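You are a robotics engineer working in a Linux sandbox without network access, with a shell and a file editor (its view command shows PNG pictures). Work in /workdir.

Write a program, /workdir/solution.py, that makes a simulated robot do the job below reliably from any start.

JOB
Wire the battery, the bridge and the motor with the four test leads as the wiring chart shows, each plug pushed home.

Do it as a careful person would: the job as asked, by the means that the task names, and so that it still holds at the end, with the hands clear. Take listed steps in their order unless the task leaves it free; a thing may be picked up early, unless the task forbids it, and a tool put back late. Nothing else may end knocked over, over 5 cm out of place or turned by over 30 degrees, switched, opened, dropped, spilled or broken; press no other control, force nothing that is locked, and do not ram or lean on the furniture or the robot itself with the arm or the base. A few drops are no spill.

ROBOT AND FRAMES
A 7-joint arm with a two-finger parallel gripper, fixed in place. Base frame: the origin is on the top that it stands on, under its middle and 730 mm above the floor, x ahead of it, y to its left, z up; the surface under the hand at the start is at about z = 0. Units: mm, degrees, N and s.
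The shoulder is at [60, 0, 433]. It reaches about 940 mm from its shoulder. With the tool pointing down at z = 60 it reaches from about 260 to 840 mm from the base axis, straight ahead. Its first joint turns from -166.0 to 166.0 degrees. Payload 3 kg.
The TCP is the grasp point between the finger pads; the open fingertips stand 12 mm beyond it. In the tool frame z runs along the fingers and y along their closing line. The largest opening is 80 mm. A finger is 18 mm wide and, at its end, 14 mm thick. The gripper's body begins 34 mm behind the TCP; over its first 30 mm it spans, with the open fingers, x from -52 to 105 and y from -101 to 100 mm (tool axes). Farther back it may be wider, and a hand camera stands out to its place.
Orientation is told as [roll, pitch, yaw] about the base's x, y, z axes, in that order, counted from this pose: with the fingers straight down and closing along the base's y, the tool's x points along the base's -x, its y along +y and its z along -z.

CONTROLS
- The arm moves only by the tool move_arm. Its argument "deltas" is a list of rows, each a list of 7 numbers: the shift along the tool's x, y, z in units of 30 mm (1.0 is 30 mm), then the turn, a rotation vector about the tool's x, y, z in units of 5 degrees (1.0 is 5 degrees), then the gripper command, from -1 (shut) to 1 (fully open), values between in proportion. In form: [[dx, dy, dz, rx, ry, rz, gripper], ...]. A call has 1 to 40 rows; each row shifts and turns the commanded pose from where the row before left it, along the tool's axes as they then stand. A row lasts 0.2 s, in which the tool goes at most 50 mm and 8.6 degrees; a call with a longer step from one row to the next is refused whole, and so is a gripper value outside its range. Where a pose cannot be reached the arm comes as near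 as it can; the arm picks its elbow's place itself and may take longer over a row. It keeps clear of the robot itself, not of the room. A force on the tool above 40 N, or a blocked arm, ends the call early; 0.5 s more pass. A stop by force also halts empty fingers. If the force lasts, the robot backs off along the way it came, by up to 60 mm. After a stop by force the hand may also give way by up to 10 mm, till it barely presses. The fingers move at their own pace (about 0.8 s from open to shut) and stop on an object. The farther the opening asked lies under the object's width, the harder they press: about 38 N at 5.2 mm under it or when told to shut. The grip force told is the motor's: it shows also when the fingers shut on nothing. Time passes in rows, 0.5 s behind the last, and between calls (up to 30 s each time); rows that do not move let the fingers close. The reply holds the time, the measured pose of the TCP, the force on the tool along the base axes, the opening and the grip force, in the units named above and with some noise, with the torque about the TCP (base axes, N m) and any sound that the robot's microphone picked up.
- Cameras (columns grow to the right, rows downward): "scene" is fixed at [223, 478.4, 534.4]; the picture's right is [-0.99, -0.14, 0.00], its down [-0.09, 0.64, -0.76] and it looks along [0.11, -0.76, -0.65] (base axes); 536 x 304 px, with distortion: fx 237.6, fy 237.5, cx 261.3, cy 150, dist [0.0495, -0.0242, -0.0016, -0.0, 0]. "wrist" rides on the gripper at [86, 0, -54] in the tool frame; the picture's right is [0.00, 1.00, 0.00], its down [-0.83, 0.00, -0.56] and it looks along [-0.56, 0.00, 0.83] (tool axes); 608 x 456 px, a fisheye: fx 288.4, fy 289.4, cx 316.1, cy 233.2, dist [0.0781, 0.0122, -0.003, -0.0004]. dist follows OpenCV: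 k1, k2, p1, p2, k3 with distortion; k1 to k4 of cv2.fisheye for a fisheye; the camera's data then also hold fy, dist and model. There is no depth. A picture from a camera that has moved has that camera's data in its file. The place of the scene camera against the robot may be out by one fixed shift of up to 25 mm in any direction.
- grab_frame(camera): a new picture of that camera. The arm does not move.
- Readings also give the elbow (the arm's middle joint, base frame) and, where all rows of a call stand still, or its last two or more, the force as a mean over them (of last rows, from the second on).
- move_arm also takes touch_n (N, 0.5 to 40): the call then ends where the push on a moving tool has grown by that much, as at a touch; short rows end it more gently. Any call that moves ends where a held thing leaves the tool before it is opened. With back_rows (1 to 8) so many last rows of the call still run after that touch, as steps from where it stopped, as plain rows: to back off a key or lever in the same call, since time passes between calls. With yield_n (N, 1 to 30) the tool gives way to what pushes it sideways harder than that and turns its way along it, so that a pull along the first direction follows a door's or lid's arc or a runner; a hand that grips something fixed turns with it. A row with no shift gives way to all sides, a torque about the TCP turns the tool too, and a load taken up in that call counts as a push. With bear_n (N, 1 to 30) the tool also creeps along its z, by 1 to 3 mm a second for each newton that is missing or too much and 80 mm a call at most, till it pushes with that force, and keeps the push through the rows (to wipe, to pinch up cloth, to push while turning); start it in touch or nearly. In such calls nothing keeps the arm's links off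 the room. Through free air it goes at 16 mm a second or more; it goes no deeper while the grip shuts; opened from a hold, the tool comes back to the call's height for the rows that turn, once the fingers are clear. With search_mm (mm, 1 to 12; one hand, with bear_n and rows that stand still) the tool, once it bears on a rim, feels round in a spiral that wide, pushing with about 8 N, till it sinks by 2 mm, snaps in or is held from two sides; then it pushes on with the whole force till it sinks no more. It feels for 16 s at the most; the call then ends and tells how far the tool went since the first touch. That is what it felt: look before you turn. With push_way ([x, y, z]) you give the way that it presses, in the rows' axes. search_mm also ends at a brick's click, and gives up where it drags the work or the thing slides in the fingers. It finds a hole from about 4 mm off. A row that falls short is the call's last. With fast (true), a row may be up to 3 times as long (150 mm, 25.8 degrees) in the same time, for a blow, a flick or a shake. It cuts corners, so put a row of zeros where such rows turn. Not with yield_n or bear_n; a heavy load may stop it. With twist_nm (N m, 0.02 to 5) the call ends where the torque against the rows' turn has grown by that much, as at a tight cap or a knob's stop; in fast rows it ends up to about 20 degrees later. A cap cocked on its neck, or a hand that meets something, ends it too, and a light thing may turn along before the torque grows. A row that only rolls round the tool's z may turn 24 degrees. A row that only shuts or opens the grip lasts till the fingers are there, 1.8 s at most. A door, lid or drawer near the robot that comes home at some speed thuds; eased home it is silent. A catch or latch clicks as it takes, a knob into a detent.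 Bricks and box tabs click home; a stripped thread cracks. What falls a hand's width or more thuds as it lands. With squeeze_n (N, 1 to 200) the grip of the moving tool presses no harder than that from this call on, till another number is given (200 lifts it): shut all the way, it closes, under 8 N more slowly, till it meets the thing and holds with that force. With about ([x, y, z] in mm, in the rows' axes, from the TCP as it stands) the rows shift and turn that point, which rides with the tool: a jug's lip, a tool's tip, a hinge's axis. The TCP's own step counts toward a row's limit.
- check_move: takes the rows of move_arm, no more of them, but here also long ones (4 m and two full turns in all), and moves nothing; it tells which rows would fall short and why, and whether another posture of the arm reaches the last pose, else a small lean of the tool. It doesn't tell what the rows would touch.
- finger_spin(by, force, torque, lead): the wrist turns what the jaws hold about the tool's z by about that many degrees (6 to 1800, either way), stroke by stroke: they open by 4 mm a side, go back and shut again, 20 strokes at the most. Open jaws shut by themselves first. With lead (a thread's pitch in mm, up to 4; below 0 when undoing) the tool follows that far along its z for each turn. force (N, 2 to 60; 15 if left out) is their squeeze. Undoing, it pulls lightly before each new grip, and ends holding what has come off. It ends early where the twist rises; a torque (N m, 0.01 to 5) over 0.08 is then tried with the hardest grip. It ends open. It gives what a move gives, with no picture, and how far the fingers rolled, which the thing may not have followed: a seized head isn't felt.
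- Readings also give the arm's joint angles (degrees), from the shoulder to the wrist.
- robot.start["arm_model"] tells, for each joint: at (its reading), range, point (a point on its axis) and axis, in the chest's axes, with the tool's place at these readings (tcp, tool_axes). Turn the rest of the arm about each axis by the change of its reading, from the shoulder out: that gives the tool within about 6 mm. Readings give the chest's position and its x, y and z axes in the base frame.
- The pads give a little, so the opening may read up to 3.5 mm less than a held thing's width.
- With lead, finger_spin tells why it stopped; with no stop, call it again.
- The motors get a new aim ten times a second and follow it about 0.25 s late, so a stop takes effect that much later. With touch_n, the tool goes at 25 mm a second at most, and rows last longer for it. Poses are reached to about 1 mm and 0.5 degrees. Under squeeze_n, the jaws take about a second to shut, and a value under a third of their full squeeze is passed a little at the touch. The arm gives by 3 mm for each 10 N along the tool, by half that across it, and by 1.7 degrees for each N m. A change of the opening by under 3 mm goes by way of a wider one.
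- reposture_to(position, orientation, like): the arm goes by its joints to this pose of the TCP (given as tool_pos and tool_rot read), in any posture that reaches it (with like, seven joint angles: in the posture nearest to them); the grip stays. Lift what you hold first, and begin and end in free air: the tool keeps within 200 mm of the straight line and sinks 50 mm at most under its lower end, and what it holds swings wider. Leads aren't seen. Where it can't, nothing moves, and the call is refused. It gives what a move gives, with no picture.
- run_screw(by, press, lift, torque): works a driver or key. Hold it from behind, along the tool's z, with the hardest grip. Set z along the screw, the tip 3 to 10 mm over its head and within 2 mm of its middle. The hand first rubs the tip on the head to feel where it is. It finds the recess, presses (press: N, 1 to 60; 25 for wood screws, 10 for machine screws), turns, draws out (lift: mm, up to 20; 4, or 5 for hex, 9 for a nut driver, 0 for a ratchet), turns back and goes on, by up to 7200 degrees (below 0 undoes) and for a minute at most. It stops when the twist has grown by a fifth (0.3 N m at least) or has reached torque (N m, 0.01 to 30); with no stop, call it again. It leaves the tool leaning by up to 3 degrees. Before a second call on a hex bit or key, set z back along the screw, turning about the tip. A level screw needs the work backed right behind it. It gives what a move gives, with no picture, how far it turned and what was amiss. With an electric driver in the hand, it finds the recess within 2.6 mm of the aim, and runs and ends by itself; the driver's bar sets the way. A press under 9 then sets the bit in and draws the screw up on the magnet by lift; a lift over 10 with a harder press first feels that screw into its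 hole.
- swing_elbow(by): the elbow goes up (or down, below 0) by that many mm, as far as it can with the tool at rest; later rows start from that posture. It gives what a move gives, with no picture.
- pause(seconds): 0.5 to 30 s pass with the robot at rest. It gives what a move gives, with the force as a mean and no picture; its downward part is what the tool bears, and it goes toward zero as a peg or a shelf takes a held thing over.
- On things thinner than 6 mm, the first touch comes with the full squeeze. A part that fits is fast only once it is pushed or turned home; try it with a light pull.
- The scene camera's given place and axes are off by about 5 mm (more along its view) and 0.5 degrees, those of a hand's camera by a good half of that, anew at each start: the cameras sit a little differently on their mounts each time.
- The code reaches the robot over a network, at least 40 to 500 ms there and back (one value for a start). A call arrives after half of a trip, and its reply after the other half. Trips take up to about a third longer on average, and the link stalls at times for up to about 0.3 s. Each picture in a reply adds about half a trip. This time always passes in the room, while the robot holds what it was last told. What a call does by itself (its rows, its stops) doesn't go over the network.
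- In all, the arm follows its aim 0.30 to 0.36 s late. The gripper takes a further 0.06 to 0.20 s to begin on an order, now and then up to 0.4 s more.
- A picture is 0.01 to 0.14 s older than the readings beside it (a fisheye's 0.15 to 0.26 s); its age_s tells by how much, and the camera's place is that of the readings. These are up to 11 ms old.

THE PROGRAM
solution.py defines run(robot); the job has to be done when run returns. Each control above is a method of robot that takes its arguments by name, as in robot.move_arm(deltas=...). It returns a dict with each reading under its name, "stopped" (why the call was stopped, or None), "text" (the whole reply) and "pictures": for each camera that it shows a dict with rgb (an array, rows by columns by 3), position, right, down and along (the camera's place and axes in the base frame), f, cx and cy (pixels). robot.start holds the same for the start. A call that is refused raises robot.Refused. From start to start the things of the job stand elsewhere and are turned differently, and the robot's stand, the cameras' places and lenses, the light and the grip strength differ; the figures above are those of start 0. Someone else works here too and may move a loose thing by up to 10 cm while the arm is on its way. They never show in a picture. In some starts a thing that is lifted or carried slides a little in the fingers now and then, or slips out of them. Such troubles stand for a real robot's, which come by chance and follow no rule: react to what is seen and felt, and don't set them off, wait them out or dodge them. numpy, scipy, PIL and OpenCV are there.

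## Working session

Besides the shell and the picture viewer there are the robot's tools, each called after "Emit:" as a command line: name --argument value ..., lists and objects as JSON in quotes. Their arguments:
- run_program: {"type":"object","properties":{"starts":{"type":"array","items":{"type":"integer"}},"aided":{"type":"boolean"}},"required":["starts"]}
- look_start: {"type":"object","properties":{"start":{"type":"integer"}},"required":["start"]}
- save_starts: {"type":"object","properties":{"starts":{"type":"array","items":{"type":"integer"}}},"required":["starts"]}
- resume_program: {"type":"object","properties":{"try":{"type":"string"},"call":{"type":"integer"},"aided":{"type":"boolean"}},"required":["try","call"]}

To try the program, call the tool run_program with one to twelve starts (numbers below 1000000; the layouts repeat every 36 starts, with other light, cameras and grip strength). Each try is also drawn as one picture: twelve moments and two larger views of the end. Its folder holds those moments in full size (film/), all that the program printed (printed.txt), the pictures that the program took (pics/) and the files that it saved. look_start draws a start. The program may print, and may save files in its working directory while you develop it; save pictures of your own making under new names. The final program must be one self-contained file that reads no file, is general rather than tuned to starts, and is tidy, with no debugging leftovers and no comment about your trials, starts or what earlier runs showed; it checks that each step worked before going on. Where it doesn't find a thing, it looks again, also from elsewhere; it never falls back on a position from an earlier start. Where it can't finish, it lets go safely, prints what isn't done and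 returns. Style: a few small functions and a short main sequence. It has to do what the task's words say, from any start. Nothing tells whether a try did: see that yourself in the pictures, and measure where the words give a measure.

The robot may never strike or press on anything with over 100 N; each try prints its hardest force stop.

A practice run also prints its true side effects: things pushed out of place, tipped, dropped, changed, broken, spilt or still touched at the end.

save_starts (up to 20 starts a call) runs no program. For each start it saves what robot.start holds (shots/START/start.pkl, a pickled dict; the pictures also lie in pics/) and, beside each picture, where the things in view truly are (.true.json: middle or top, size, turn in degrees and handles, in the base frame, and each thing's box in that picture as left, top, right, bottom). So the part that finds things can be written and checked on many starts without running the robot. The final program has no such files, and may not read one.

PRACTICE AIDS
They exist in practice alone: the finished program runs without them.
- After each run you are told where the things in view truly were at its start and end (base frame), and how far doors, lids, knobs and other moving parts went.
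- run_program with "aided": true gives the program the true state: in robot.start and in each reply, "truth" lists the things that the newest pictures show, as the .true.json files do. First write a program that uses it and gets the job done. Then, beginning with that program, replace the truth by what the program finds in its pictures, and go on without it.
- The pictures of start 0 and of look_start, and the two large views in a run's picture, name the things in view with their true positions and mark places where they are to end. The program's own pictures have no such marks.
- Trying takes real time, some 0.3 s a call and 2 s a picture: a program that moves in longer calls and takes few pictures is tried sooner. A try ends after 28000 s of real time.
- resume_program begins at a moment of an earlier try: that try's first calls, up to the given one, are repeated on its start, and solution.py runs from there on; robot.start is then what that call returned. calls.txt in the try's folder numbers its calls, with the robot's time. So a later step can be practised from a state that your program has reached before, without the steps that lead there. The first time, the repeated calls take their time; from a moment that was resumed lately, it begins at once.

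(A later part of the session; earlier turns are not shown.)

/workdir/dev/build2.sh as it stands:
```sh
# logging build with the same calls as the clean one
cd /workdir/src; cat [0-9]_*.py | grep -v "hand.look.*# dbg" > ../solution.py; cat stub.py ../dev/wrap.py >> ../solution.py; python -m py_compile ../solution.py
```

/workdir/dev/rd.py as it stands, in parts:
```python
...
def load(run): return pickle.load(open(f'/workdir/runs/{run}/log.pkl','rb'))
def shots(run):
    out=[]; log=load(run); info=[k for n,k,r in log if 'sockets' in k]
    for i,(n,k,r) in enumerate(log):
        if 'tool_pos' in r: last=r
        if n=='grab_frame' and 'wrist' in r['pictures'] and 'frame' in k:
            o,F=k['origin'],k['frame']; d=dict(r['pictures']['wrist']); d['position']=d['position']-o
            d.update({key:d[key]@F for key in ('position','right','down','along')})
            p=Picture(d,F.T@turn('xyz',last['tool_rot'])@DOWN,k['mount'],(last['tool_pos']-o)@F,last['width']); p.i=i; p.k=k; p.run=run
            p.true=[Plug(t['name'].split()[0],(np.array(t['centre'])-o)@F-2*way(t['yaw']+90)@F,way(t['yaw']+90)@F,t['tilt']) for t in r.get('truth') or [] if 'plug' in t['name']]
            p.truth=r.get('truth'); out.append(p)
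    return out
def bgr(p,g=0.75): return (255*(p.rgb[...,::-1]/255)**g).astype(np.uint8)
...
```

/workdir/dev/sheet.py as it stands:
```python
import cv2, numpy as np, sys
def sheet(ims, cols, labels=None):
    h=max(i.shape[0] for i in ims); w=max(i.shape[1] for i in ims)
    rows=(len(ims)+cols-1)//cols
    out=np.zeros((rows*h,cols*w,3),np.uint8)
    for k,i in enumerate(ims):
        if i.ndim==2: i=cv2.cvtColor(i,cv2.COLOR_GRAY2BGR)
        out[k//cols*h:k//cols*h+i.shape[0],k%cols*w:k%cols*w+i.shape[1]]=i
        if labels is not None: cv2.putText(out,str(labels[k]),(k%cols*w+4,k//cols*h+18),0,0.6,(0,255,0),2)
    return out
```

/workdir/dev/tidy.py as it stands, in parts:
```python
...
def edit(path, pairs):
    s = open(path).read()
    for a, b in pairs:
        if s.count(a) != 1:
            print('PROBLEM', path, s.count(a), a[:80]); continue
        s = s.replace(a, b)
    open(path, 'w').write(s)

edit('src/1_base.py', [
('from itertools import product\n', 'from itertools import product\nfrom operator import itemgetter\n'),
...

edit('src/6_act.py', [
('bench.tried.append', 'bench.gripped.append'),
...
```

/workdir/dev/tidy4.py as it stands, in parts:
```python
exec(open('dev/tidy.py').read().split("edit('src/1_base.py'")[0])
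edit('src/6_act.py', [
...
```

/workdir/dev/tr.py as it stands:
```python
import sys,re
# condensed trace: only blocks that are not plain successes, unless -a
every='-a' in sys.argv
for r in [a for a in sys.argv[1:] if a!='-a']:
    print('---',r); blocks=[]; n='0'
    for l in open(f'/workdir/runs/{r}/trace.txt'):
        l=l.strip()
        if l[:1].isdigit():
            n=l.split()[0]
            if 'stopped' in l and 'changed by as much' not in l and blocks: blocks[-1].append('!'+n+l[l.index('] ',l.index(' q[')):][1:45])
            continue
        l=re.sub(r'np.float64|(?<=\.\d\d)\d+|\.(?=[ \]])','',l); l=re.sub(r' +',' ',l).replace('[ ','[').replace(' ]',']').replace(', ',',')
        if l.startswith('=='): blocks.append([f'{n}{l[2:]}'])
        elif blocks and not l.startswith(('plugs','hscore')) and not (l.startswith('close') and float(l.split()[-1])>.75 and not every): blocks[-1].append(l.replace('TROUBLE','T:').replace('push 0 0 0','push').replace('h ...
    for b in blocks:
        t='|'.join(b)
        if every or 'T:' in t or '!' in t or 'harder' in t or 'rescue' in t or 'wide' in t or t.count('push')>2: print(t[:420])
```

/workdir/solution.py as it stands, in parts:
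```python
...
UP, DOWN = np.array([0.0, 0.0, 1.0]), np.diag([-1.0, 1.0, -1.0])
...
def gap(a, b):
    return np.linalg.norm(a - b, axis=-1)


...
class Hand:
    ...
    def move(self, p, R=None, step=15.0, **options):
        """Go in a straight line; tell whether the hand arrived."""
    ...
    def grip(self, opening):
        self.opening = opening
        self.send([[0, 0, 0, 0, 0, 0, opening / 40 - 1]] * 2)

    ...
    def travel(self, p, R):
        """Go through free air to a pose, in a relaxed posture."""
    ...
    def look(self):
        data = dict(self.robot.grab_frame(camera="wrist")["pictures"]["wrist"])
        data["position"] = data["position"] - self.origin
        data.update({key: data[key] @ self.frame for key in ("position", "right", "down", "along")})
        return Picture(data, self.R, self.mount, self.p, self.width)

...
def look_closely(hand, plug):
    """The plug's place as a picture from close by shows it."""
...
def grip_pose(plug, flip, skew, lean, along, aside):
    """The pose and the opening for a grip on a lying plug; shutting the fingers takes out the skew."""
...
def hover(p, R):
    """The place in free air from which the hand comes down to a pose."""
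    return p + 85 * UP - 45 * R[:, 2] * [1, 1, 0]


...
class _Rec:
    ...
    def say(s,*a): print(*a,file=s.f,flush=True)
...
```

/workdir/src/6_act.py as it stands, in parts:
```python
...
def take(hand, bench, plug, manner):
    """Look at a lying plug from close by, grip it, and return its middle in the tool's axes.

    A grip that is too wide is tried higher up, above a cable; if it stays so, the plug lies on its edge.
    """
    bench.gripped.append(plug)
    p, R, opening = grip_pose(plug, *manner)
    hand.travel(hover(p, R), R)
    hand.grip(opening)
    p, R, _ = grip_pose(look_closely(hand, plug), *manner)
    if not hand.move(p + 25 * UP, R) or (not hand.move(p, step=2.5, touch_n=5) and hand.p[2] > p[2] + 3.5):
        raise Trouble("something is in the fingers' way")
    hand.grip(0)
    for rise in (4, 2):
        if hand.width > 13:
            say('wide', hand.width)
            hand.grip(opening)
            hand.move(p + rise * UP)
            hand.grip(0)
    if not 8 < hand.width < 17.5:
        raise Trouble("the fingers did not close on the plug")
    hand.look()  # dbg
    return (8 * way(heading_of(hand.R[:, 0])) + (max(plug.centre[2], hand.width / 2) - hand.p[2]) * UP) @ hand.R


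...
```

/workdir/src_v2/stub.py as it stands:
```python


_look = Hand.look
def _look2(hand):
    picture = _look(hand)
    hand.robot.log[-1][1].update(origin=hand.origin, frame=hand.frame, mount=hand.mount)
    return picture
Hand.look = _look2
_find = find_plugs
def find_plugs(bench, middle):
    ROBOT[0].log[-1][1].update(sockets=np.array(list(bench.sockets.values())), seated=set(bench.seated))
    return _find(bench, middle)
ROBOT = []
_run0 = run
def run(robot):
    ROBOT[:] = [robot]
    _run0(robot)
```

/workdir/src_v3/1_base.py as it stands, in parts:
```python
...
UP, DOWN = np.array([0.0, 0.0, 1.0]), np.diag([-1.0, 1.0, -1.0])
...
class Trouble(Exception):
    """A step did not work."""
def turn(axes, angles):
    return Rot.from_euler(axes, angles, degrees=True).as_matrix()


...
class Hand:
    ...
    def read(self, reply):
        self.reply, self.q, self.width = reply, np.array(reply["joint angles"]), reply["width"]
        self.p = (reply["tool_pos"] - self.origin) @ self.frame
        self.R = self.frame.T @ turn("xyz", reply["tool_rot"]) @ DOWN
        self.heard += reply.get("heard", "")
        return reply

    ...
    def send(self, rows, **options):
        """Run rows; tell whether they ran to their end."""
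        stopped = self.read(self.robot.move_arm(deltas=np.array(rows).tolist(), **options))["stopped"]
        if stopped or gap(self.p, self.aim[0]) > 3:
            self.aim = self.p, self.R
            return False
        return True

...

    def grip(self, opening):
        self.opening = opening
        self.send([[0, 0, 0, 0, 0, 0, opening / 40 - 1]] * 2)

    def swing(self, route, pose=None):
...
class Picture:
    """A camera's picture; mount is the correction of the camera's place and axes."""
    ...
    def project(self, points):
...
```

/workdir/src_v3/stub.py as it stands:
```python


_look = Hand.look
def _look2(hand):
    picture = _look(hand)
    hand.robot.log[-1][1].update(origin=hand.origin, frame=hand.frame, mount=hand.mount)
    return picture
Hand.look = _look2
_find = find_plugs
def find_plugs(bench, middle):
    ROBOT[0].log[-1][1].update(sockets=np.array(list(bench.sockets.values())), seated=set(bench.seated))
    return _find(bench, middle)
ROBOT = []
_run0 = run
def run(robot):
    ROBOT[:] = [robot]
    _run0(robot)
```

```bash
cd /workdir; sh dev/build2.sh; cat >> solution.py <<'EOF'

_take = take
def take(hand, bench, plug, manner):
    if len(bench.seated) == 7:
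        p, R, opening = grip_pose(plug, *manner)
        hand.travel(hover(p, R), R); hand.grip(opening)
        p, R, _ = grip_pose(look_closely(hand, plug), *manner)
        for dz in (40, 25, 18, 14, 11, 8, 6, 4, 2, 0):
            hand.move(p + dz * UP, R, step=3); hand.look()
            if dz in (40, 14, 0): hand.robot.grab_frame(camera='scene')
            t = min((t for t in hand.reply['truth'] if 'plug' in t['name']), key=lambda t: gap(np.array(t['centre']), np.array(hand.reply['tool_pos'])))
            say('DZ', dz, t['centre'], t['tilt'], hand.reply['wrist_force'])
        raise SystemExit
    return _take(hand, bench, plug, manner)
_r = run
def run(robot):
    try: _r(robot)
    except SystemExit: pass
EOF
cd dev; python - <<'EOF'
from rd import *
log=load('030_start143')
for i in (760,770,1003,1005,1034):
    j=next(j for j in range(i,i+50) if log[j][2].get('truth'))
    print(j,[(t['centre'],t['tilt'],t['yaw']) for t in log[j][2]['truth'] if 'black test plug' in t['name']])
EOF
```

```text
760 [([-81.0, 456.0, 71.0], 7, -116.0), ([35.0, 576.0, 53.0], 0, -94.0)]
770 [([-86.0, 458.0, 60.0], 3, -115.0), ([35.0, 576.0, 53.0], 0, -94.0)]
1003 [([-84.0, 458.0, 54.0], 1, -115.0), ([35.0, 576.0, 53.0], 0, -94.0)]
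1005 [([-84.0, 458.0, 54.0], 1, -115.0), ([35.0, 576.0, 53.0], 0, -94.0)]
1034 [([-84.0, 458.0, 54.0], 1, -117.0), ([35.0, 576.0, 53.0], 0, -94.0)]
```

Emit:
run_program --starts '[143,141]' --aided true

```text
start 143: the program ran to its end; ended at 600 s after 296 calls; force stops 0; side effects: wr yellow lead is still touched; picture: runs/031_start143/film.png
truly, at the start (base frame, mm): red test lead middle [81.0, 417.0, 7.0]; red test plug middle [200.0, 437.0, 6.0], turned -71.0 degrees; red test plug middle [187.0, 477.0, 6.0], turned -71.0 degrees; black test lead middle [17.0, 344.0, 2.0]; black test plug middle [79.0, 450.0, 6.0], turned -20.0 degrees; black test plug middle [39.0, 464.0, 6.0], turned -20.0 degrees; blue test lead middle [365.0, 649.0, 2.0]; blue test plug middle [331.0, 532.0, 6.0], turned 154.0 degrees; blue test plug middle [294.0, 550.0, 6.0], turned 154.0 degrees; yellow test lead middle [256.0, 701.0, 2.0]; yellow test plug middle [196.0, 610.0, 6.0], turned 159.0 degrees; yellow test plug middle [157.0, 625.0, 6.0], turned 159.0 degrees
truly, at the end (base frame, mm): red test lead middle [-36.0, 481.0, 52.0]; red test plug middle [-114.0, 428.0, 53.0], turned 55.0 degrees; red test plug middle [5.0, 547.0, 53.0], turned -84.0 degrees; black test lead middle [-50.0, 524.0, 57.0]; black test plug middle [35.0, 576.0, 53.0], turned -94.0 degrees; black test plug middle [-84.0, 457.0, 53.0], turned 55.0 degrees; blue test lead middle [143.0, 679.0, 68.0]; blue test plug middle [64.0, 606.0, 53.0], turned -95.0 degrees; yellow test lead middle [174.0, 555.0, 30.0]; yellow test plug middle [94.0, 636.0, 53.0], turned -84.0 degrees; yellow test plug middle [319.0, 426.0, 9.0], turned -32.0 degrees

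start 141: the program ran to its end; ended at 556 s after 283 calls; force stops 0; side effects: wr yellow lead is still touched; picture: runs/031_start141/film.png
truly, at the start (base frame, mm): red test lead middle [307.0, -99.0, 2.0]; red test plug middle [318.0, -221.0, 6.0], turned -165.0 degrees; red test plug middle [359.0, -210.0, 6.0], turned -165.0 degrees; black test lead middle [382.0, -35.0, 3.0]; black test plug middle [399.0, -151.0, 6.0], turned -170.0 degrees; black test plug middle [440.0, -144.0, 6.0], turned -170.0 degrees; blue test lead middle [489.0, -376.0, 2.0]; blue test plug middle [411.0, -281.0, 6.0], turned 29.0 degrees; blue test plug middle [448.0, -261.0, 6.0], turned 29.0 degrees; yellow test lead middle [698.0, -330.0, 2.0]; yellow test plug middle [593.0, -283.0, 6.0], turned 69.0 degrees; yellow test plug middle [608.0, -243.0, 6.0], turned 69.0 degrees
truly, at the end (base frame, mm): red test lead middle [450.0, 2.0, 51.0]; black test lead middle [487.0, 16.0, 57.0]; black test plug middle [541.0, -70.0, 53.0], turned 175.0 degrees; blue test lead middle [641.0, -172.0, 66.0]; blue test plug middle [740.0, -270.0, 53.0], turned -135.0 degrees; blue test plug middle [571.0, -100.0, 53.0], turned 175.0 degrees; yellow test lead middle [498.0, -187.0, 32.0]; yellow test plug middle [600.0, -129.0, 53.0], turned -175.0 degrees; yellow test plug middle [358.0, -331.0, 8.0], turned -129.0 degrees
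```

```bash
cd /workdir/dev; for s in 143 141; do grep -h "^DZ" ../runs/031_start$s/trace.txt; grep "^pick" ../runs/031_start$s/trace.txt | tail -1; done; python - <<'EOF'
from rd import *
ims=[];names=[]
for s in (143,141):
    run=f'031_start{s}'; P=shots(run); log=load(run)
    sv=[p for p in P if 'sockets' in p.k][-1]
    ims.append(bgr(sv)); ims.append(bgr(P[-1]))
    sc=[r['pictures']['scene'] for n,k,r in log if n=='grab_frame' and 'scene' in r['pictures']]
    tcp=np.array([r for n,k,r in log if 'tool_pos' in r][-1]['tool_pos'])
    u,v=Picture(sc[0]).project(tcp).astype(int); u=max(u,76); v=min(max(v,57),sc[0]['rgb'].shape[0]-57)
    ims.append(cv2.resize(bgr(Picture(sc[0]))[v-57:v+57,u-76:u+76],None,fx=4,fy=4,interpolation=cv2.INTER_CUBIC))
cv2.imwrite('a.png',sheet(ims,3))
EOF
```

```text
DZ 40 [321.0, 426.0, 6.0] 90 [-0.2, 0.4, 1.1]
DZ 25 [321.0, 426.0, 6.0] 90 [-0.1, 0.0, -0.3]
DZ 18 [321.0, 426.0, 6.0] 90 [-0.2, -0.1, 0.2]
DZ 14 [321.0, 426.0, 6.0] 90 [-1.0, 0.4, -0.2]
DZ 11 [321.0, 426.0, 6.0] 90 [-0.3, 0.3, 0.4]
DZ 8 [320.0, 426.0, 6.0] 92 [0.1, -0.5, -0.1]
DZ 6 [320.0, 426.0, 7.0] 94 [0.9, 0.6, 0.3]
DZ 4 [320.0, 426.0, 8.0] 97 [0.7, 0.2, -0.5]
DZ 2 [320.0, 426.0, 9.0] 99 [0.3, -0.1, 0.5]
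DZ 0 [319.0, 427.0, 9.0] 101 [0.8, 0.2, 0.1]
pick [ 305. -307.    6.] -80 0 0 3.4
DZ 40 [359.0, -329.0, 6.0] 90 [0.1, -0.8, 0.0]
DZ 25 [359.0, -329.0, 6.0] 90 [0.0, -0.6, 0.1]
DZ 18 [359.0, -329.0, 6.0] 90 [0.9, -0.8, 0.1]
DZ 14 [359.0, -329.0, 6.0] 90 [-0.8, -0.9, 0.1]
DZ 11 [359.0, -329.0, 6.0] 90 [-0.6, 0.0, 0.1]
DZ 8 [359.0, -330.0, 6.0] 91 [-0.1, -0.2, 0.0]
DZ 6 [359.0, -330.0, 7.0] 94 [0.0, 0.4, 1.0]
DZ 4 [359.0, -331.0, 8.0] 96 [-0.1, 0.3, 0.3]
DZ 2 [358.0, -332.0, 7.0] 94 [0.2, -0.3, -0.8]
DZ 0 [358.0, -331.0, 8.0] 97 [0.0, -0.1, 0.0]
pick [ 264. -310.    6.] -86 0 -3 4.0
```

View /workdir/dev/a.png

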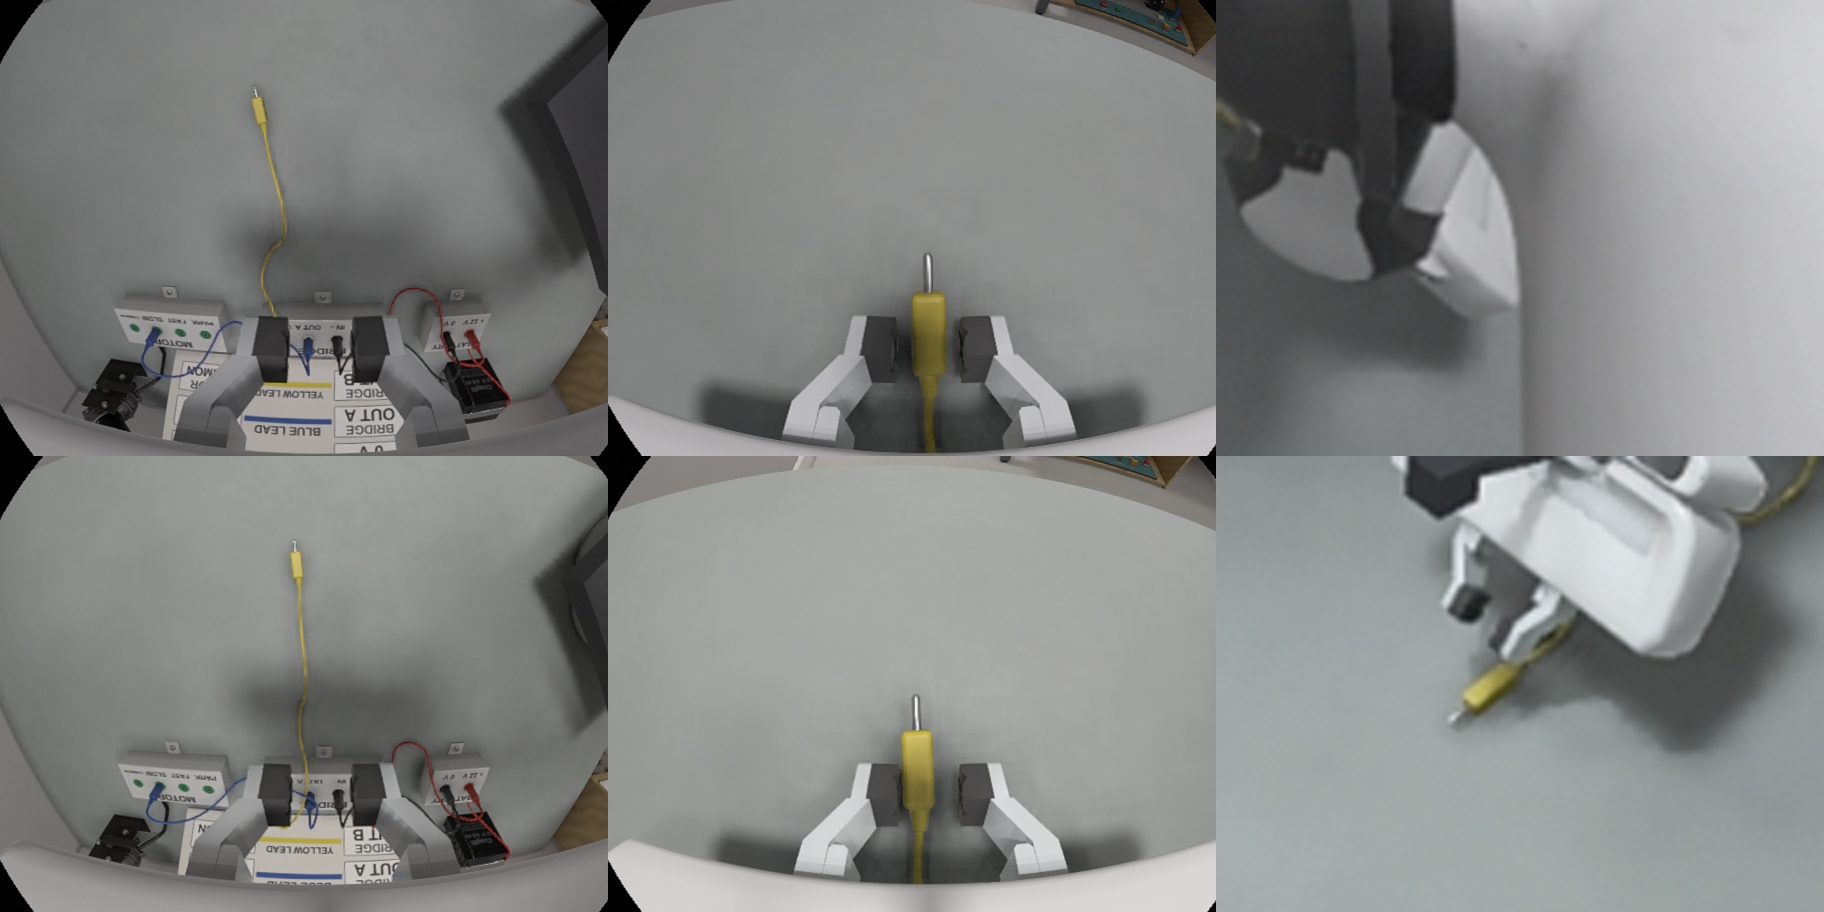

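```bash
cd /workdir; rm -rf src_v4; cp -r src src_v4; cat > dev/tidy5.py <<'EOF'
exec(open('dev/tidy.py').read().split("edit('src/1_base.py'")[0])
edit('src/1_base.py', [
('''    def grip(self, opening):
        self.opening = opening
        self.send([[0, 0, 0, 0, 0, 0, opening / 40 - 1]] * 2)
''', '''    def grip(self, opening, **options):
        self.opening = opening
        self.send([[0, 0, 0, 0, 0, 0, opening / 40 - 1]] * 2, **options)
'''),
])
edit('src/6_act.py', [
('''(not hand.move(p, step=2.5, touch_n=5) and hand.p[2] > p[2] + 3.5):
        raise Trouble("something is in the fingers' way")
    hand.grip(0)
''', '''(not hand.move(p + 3 * UP, step=2.5, touch_n=5) and hand.p[2] > p[2] + 4):
        raise Trouble("something is in the fingers' way")
    hand.grip(0, squeeze_n=3)
    hand.move(p, step=1, touch_n=12)
    hand.grip(0, squeeze_n=200)
'''),
])
EOF
python dev/tidy5.py; sh dev/build2.sh; sed -n '/^def take/,/^def lift/p' src/6_act.py
```

```text
def take(hand, bench, plug, manner):
    """Look at a lying plug from close by, grip it, and return its middle in the tool's axes.

    A grip that is too wide is tried higher up, above a cable; if it stays so, the plug lies on its edge.
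    """
    bench.gripped.append(plug)
    p, R, opening = grip_pose(plug, *manner)
    hand.travel(hover(p, R), R)
    hand.grip(opening)
    p, R, _ = grip_pose(look_closely(hand, plug), *manner)
    if not hand.move(p + 25 * UP, R) or (not hand.move(p + 3 * UP, step=2.5, touch_n=5) and hand.p[2] > p[2] + 4):
        raise Trouble("something is in the fingers' way")
    hand.grip(0, squeeze_n=3)
    hand.move(p, step=1, touch_n=12)
    hand.grip(0, squeeze_n=200)
    for rise in (4, 2):
        if hand.width > 13:
            say('wide', hand.width)
            hand.grip(opening)
            hand.move(p + rise * UP)
            hand.grip(0)
    if not 8 < hand.width < 17.5:
        raise Trouble("the fingers did not close on the plug")
    hand.look()  # dbg
    return (8 * way(heading_of(hand.R[:, 0])) + (max(plug.centre[2], hand.width / 2) - hand.p[2]) * UP) @ hand.R


def lift(hand, height):
```

Emit:
run_program --starts '[143,141]' --aided true

```text
start 143: the program ran to its end; ended at 749 s after 379 calls; force stops 0; side effects: none; picture: runs/032_start143/film.png
truly, at the start (base frame, mm): red test lead middle [81.0, 417.0, 7.0]; red test plug middle [200.0, 437.0, 6.0], turned -71.0 degrees; red test plug middle [187.0, 477.0, 6.0], turned -71.0 degrees; black test lead middle [17.0, 344.0, 2.0]; black test plug middle [79.0, 450.0, 6.0], turned -20.0 degrees; black test plug middle [39.0, 464.0, 6.0], turned -20.0 degrees; blue test lead middle [365.0, 649.0, 2.0]; blue test plug middle [331.0, 532.0, 6.0], turned 154.0 degrees; blue test plug middle [294.0, 550.0, 6.0], turned 154.0 degrees; yellow test lead middle [256.0, 701.0, 2.0]; yellow test plug middle [196.0, 610.0, 6.0], turned 159.0 degrees; yellow test plug middle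 [157.0, 625.0, 6.0], turned 159.0 degrees
truly, at the end (base frame, mm): red test lead middle [-34.0, 478.0, 51.0]; red test plug middle [-114.0, 428.0, 53.0], turned 55.0 degrees; red test plug middle [5.0, 547.0, 53.0], turned -84.0 degrees; black test lead middle [-31.0, 509.0, 55.0]; black test plug middle [-84.0, 457.0, 53.0], turned 145.0 degrees; black test plug middle [34.0, 576.0, 53.0], turned -95.0 degrees; blue test lead middle [140.0, 683.0, 68.0]; blue test plug middle [234.0, 776.0, 53.0], turned -44.0 degrees; blue test plug middle [64.0, 606.0, 53.0], turned -94.0 degrees; yellow test lead middle [156.0, 700.0, 79.0]; yellow test plug middle [94.0, 636.0, 53.0], turned -85.0 degrees; yellow test plug middle [264.0, 806.0, 53.0], turned 37.0 degrees; wiring chart middle [-40.0, 759.0, 133.0], turned 44.0 degrees

start 141: the program ran to its end; ended at 937 s after 496 calls; force stops 0; side effects: none; picture: runs/032_start141/film.png
truly, at the start (base frame, mm): red test lead middle [307.0, -99.0, 2.0]; red test plug middle [318.0, -221.0, 6.0], turned -165.0 degrees; red test plug middle [359.0, -210.0, 6.0], turned -165.0 degrees; black test lead middle [382.0, -35.0, 3.0]; black test plug middle [399.0, -151.0, 6.0], turned -170.0 degrees; black test plug middle [440.0, -144.0, 6.0], turned -170.0 degrees; blue test lead middle [489.0, -376.0, 2.0]; blue test plug middle [411.0, -281.0, 6.0], turned 29.0 degrees; blue test plug middle [448.0, -261.0, 6.0], turned 29.0 degrees; yellow test lead middle [698.0, -330.0, 2.0]; yellow test plug middle [593.0, -283.0, 6.0], turned 69.0 degrees; yellow test plug middle [608.0, -243.0, 6.0], turned 69.0 degrees
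truly, at the end (base frame, mm): red test lead middle [449.0, 2.0, 52.0]; red test plug middle [392.0, 79.0, 53.0], turned -15.0 degrees; red test plug middle [511.0, -40.0, 53.0], turned 175.0 degrees; black test lead middle [486.0, 18.0, 55.0]; black test plug middle [541.0, -70.0, 53.0], turned 175.0 degrees; black test plug middle [422.0, 49.0, 53.0], turned -35.0 degrees; blue test lead middle [646.0, -167.0, 66.0]; blue test plug middle [740.0, -269.0, 53.0], turned -135.0 degrees; blue test plug middle [571.0, -100.0, 53.0], turned 175.0 degrees; yellow test lead middle [684.0, -191.0, 58.0]; yellow test plug middle [600.0, -129.0, 53.0], turned -173.0 degrees; yellow test plug middle [770.0, -299.0, 53.0], turned -75.0 degrees; wiring chart middle [718.0, 19.0, 133.0], turned -46.0 degrees
```

```bash
cd /workdir/dev; cat > grips2.py <<'EOF'
# the plug in the tool's axes before the light grip, after it, after the press, after the squeeze and after the lift
from rd import *
np.set_printoptions(suppress=True,linewidth=200,precision=1)
for run in sys.argv[1:]:
    log=load(run); S=[(i,n,k,r) for i,(n,k,r) in enumerate(log) if 'tool_pos' in r and r.get('truth')]
    for a in range(2,len(S)-6):
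        if S[a][2].get('squeeze_n',200)<200:
            out=[]
            for b in (a-1,a,a+1,a+2,a+3):
                rr=S[b][3]; R=turn('xyz',rr['tool_rot'])@DOWN
                t=min((t for t in rr['truth'] if 'plug' in t['name']),key=lambda t:gap(np.array(t['centre']),np.array(rr['tool_pos'])+12*R[:,2]))
                out.append(f"{(np.array(t['centre'])-rr['tool_pos'])@R}t{t['tilt']}".replace(' ',',').replace(',,',',')+f" z{rr['tool_pos'][2]:.1f} w{rr['width']}/{rr['gripper_force']:.0f} F{rr['wrist_force'][2]:.0f}{'!' if rr['stopped'] else ''} |")
            print(run[9:],S[a][0],t['name'][:3],*out)
EOF
python grips2.py 032_start143 032_start141; python tr.py 032_start143 032_start141 | cut -c1-330
```

```text
143 23 red [-1.6,-0.5,16.9]t90 z19.1 w22.5/0 F1 | [-1.8,0.5,16.7]t90 z19.1 w11.8/4 F0 | [-0.9,-0.1,16.1]t90 z18.0 w11.8/4 F3 | [-1.,-0.3,16.,]t90 z18.0 w11.4/42 F3 | [-1.3,0.3,15.5]t90 z219.9 w11.4/42 F-0 |
143 57 red [-2.3,-0.4,16.3]t90 z19.2 w22.0/0 F0 | [-2.4,-0.4,16.3]t90 z19.2 w11.4/15 F-0 | [-2.1,-0.3,16.3]t90 z19.0 w11.4/15 F7 | [-2.9,-0.2,15.6]t90 z19.0 w10.8/45 F8 | [-2.4,-0.1,15.8]t90 z129.9 w10.8/45 F-0 |
143 90 bla [-6.1,-4.4,13.8]t90 z20.1 w29.8/0 F2 | [-3.7,0.6,16.5]t90 z20.3 w12.1/4 F0 | [-2.6,0.,15.3]t90 z18.6 w12.1/5 F5 | [-2.5,0.2,15.2]t90 z18.5 w11.1/45 F6 | [-2.5,0.1,15.,]t90 z221.4 w11.1/45 F0 |
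143 135 bla [-3.3,-0.5,16.4]t90 z19.9 w22.2/0 F0 | [-3.3,-0.5,16.2]t90 z19.8 w11.8/4 F-1 | [-2.2,-0.4,15.5]t90 z18.5 w11.9/4 F5 | [-2.1,-0.3,15.5]t90 z18.4 w11.2/45 F8 | [-2.5,-0.1,15.4]t90 z129.7 w11.2/44 F-1 |
143 168 blu [,3.9,-1.3,11.6]t90 z17.6 w22.0/0 F-1 | [,3.3,0.,11.5]t90 z17.5 w11.9/6 F0 | [3.9,0.4,9.9]t90 z15.9 w11.9/5 F4 | [3.9,0.4,9.9]t90 z15.9 w11.0/45 F4 | [3.9,0.4,9.8]t90 z90.8 w11.0/45 F-0 |
143 187 blu [-2.,,0.2,16.5]t90 z19.1 w22.1/0 F-1 | [-1.9,0.1,16.4]t90 z19.0 w11.2/17 F-1 | [-2.,,0.5,16.2]t90 z18.9 w11.2/17 F5 | [-1.7,0.7,16.5]t90 z18.9 w10.7/46 F6 | [-1.8,-0.2,16.1]t90 z220.6 w10.7/45 F-0 |
143 219 yel [,4.2,0.1,11.2]t90 z17.2 w22.1/0 F-1 | [,4.2,0.1,11.,]t90 z17.0 w11.9/6 F0 | [,4.5,0.1,10.9]t90 z16.9 w11.9/7 F6 | [,4.6,0.1,10.9]t90 z16.9 w11.2/42 F4 | [,4.8,0.2,10.9]t90 z86.9 w11.2/42 F0 |
143 239 yel [-2.2,1.,16.6]t90 z19.3 w21.8/0 F0 | [-2.,-0.,16.8]t90 z19.3 w11.9/6 F0 | [-1.4,0.2,16.7]t90 z18.8 w12.0/7 F6 | [-1.3,0.1,16.6]t90 z18.7 w10.8/42 F4 | [-1.6,0.2,16.3]t93 z218.7 w10.8/42 F-0 |
143 275 blu [-2.9,-0.6,17.9]t90 z20.7 w21.9/0 F-1 | [-2.7,0.8,18.,]t90 z20.6 w11.5/16 F0 | [-2.7,-0.3,17.7]t90 z20.4 w11.5/16 F1! | [-2.7,-0.3,17.7]t90 z20.4 w10.9/45 F2 | [-2.7,-0.6,17.3]t94 z129.1 w10.9/45 F-0 |
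143 306 yel [-3.1,-0.2,16.6]t90 z19.9 w21.9/0 F0 | [-2.4,0.5,16.9]t90 z19.7 w11.4/14 F-0 | [-2.9,0.2,16.,]t90 z19.4 w11.4/14 F9 | [-2.8,0.4,16.1]t90 z19.4 w10.9/45 F9 | [-2.2,0.2,16.4]t90 z131.1 w10.9/45 F0 |
141 24 red [-1.6,-1.2,16.3]t90 z18.6 w21.3/0 F0 | [-1.7,-0.3,16.1]t90 z18.6 w12.0/4 F1 | [-1.6,0.,16.,]t90 z18.4 w12.1/4 F8 | [-1.5,-0.7,16.1]t90 z18.4 w11.0/26 F8 | [-1.2,-0.4,16.6]t90 z221.6 w11.0/26 F-0 |
141 58 red [-2.9,0.7,17.3]t90 z20.3 w22.2/0 F-0 | [-2.4,-0.1,17.6]t90 z20.2 w11.9/3 F0 | [-1.8,-0.,15.5]t90 z18.3 w11.9/3 F3 | [-1.3,0.5,16.,]t90 z18.3 w11.1/27 F4 | [-1.,-0.1,15.9]t90 z129.0 w11.2/27 F-0 |
141 91 bla [-3.8,-1.9,16.,]t90 z20.0 w26.4/0 F-0 | [-2.9,0.,16.6]t90 z19.8 w12.2/4 F-0 | [-2.2,0.3,15.8]t90 z18.7 w12.2/3 F3 | [-2.1,0.4,15.7]t90 z18.6 w11.3/27 F4 | [-1.8,-0.5,15.5]t90 z221.2 w11.3/26 F-1 |
141 126 bla [-2.6,0.5,17.8]t90 z20.4 w22.1/0 F0 | [-2.6,0.5,17.6]t90 z20.3 w12.1/3 F0 | [-0.9,-0.,16.8]t90 z18.5 w12.1/3 F3 | [-0.8,0.,16.8]t90 z18.5 w11.4/27 F4 | [-1.1,-0.1,16.4]t90 z130.4 w11.4/26 F-1 |
141 158 blu [-3.5,0.5,17.5]t90 z20.8 w22.5/0 F-0 | [-3.1,-0.4,17.9]t90 z20.8 w11.5/11 F0 | [-3.2,0.2,17.7]t90 z20.7 w11.5/10 F10 | [-2.6,-0.1,17.8]t90 z20.4 w11.2/26 F9 | [-2.9,0.,17.9]t90 z216.7 w11.2/27 F0 |
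141 191 yel [,3.4,-0.1,11.3]t90 z17.3 w22.3/0 F-0 | [,3.5,-0.1,11.1]t90 z17.1 w11.9/2 F2 | [3.2,0.1,8.9]t90 z14.9 w12.0/2 F3 | [,4.,-0.1,8.8]t90 z14.8 w11.3/25 F3 | [,4.2,-0.5,8.5]t90 z87.5 w11.3/25 F1 |
141 211 yel [-1.6,1.9,17.2]t90 z19.3 w22.1/0 F0 | [-1.6,-0.1,17.2]t90 z19.3 w11.9/3 F0 | [-0.8,0.2,16.9]t90 z18.5 w11.9/3 F5 | [-1.4,0.1,16.3]t90 z18.5 w11.4/26 F5 | [-1.2,-0.2,16.6]t90 z221.6 w11.4/26 F0 |
141 242 blu [-2.8,0.5,17.2]t90 z20.1 w22.2/0 F0 | [-2.7,0.5,17.2]t90 z20.1 w12.1/3 F0 | [-1.2,-0.1,15.7]t90 z18.0 w12.2/3 F4 | [-1.3,-0.1,15.7]t90 z18.0 w11.2/27 F3 | [-0.8,0.3,15.2]t90 z132.3 w11.2/27 F1 |
141 311 yel [,0.9,-2.5,14.2]t101 z18.4 w22.6/0 F1 | [,0.7,0.5,14.3]t102 z18.6 w12.1/2 F0 | [,1.7,0.3,12.9]t100 z16.9 w12.2/2 F2 | [,1.7,0.2,12.7]t99 z16.8 w11.6/26 F4 | [,1.4,-0.7,13.7]t99 z130.7 w11.6/26 F0 |
141 396 yel [,0.3,-2.5,15.2]t90 z19.5 w22.4/0 F-0 | [,0.8,-0.3,15.5]t90 z19.4 w16.6/4 F-0 | [-0.,-0.2,15.4]t90 z18.9 w16.9/3 F6 | [-0.2,-0.4,15.3]t90 z18.9 w15.9/27 F4 | [,0.5,-0.5,14.7]t90 z19.0 w22.0/0 F0 |
--- 032_start143
78 IN-|pick [133 -83 6] 25 -24 -3 5.8|lay out -100 -50|brush -1.0|push 14.9 14.9|push -3.5 0 0 14.4 14.4|push 3.5 0 0 15.5 15.5|push -5 1.2 0 7.4 0.2 snap|h IN- [0] 0.0
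295 COMMON|pick [295 -309 6] -97 0 0 3.0|brush -1.1|push 12.9 12.9|push -3.5 0 0 14.0 14.0|push 3.5 0 0 8.3 1.9 snap|harder -6.8 snap|h COMMON [-0.2] 0.0
--- 032_start141
232 SLOW|pick [193 -302 6] -111 0 0 3.3|brush -1.5|push 14.1 14.1|push -3.5 0 0 14.0 14.0|push 3.5 0 0 15.4 15.4|push -5 1.2 0 13.6 13.6|brush -1.6|push -2 0 0 13.1 13.1|push 2 0 0 14.5 14.5|push -5 3.4 0 13.8 13.8|push 7 0 0 16.1 16.1|brush -1.6|push 0 0 2.2 8.3 1.0 snap|h SLOW [-0.4] -0.1
300 COMMON|pick [265 -310 6] -85 0 -3 4.4|brush -1.4|push 15.0 15.0|push -3.5 0 0 14.6 14.6|push 3.5 0 0 15.2 15.2|push -5 1.2 0 14.5 14.5|brush -1.6|push -2 0 0 15.0 15.0|push 2 0 0 15.3 15.3|push -5 3.4 0 14.6 14.6|push 7 0 0 15.4 15.4|brush -1.4|push 0 0 2.2 15.0 15.0|push 0 0 -2.2 15.0 15.0|push -5 6 0 14.5 14.5|push 11 0 0 
385 COMMON|pick [461 -228 6] -33 0 -3 5.0|wide 15.9|wide 15.6|brush -0.7|push 14.1 14.1|push -3.5 0 0 14.1 14.1|push 3.5 0 0 15.4 15.4|push -5 1.2 0 13.7 13.7|brush -0.9|push -2 0 0 12.6 12.6|push 2 0 0 15.2 15.2|push -5 3.4 0 13.8 13.8|push 7 0 0 16.1 16.1|brush -0.9|push 0 0 2.2 10.6 0.6 snap|h COMMON [0.4] -0.2
```

```bash
cd /workdir; ls; ls dev; diff -r src src_v4; diff -r src_v3 src_v4
```

```text
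__pycache__
dev
pics
runs
shots
solution.py
src
src_v1
src_v2
src_v3
src_v4
start0
a.png
act_v2.py
b.png
base.py
body.py
body2.py
build.sh
build2.sh
c.py
cam.py
cases.pkl
cases3.pkl
chk.py
core.py
crop.py
dbg3.py
e1.py
e2.py
e3.py
ev.py
ev2.py
ev3.py
final.py
final_v1.py
final_v2.py
final_v3.py
force.py
grips.pkl
grips.py
grips2.py
inh.py
ins.py
ins2.py
kin.py
lastins.py
lay.pkl
lay.py
m2.py
mast.py
mk.py
mk3.py
mv.py
pin.py
pl.py
r2.py
r3.py
r4.py
r5.py
raw.py
rd.py
reach.py
res.py
s0.png
s1.png
s2.png
seat.py
sh.py
sh2.py
sheet.py
slip.py
snap.txt
sock.py
sv.py
t1.py
t2.py
tidy.py
tidy2.py
tidy3.py
tidy4.py
tidy5.py
tilt.py
top.py
top2.py
tp.py
tq.py
tr.py
tr.sh
trk.py
v15
w0.png
w1.png
wrap.py
diff -r src/1_base.py src_v4/1_base.py
197c197
<     def grip(self, opening, **options):
---
>     def grip(self, opening):
199c199
<         self.send([[0, 0, 0, 0, 0, 0, opening / 40 - 1]] * 2, **options)
---
>         self.send([[0, 0, 0, 0, 0, 0, opening / 40 - 1]] * 2)
diff -r src/6_act.py src_v4/6_act.py
18c18
<     if not hand.move(p + 25 * UP, R) or (not hand.move(p + 3 * UP, step=2.5, touch_n=5) and hand.p[2] > p[2] + 4):
---
>     if not hand.move(p + 25 * UP, R) or (not hand.move(p, step=2.5, touch_n=5) and hand.p[2] > p[2] + 3.5):
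20,22c20
<     hand.grip(0, squeeze_n=3)
<     hand.move(p, step=1, touch_n=12)
<     hand.grip(0, squeeze_n=200)
---
>     hand.grip(0)
diff -r src_v3/3_bench.py src_v4/3_bench.py
7c7
<         self.seated, self.snapped, self.heights, self.checked = {}, {}, {}, set()
---
>         self.seated, self.heights, self.checked = {}, {}, set()
diff -r src_v3/6_act.py src_v4/6_act.py
156a157,158
>     if "snap" not in hand.heard:
>         raise Trouble("the plug did not snap in")
176c178
<     bench.seated[socket], bench.snapped[socket] = (p, R), "snap" in hand.heard
---
>     bench.seated[socket] = p, R
224c226
<         if len(likely) < 2 and bench.snapped[socket] and heights.count(np.inf) < 2:
---
>         if len(likely) < 2 and heights.count(np.inf) < 2:
```

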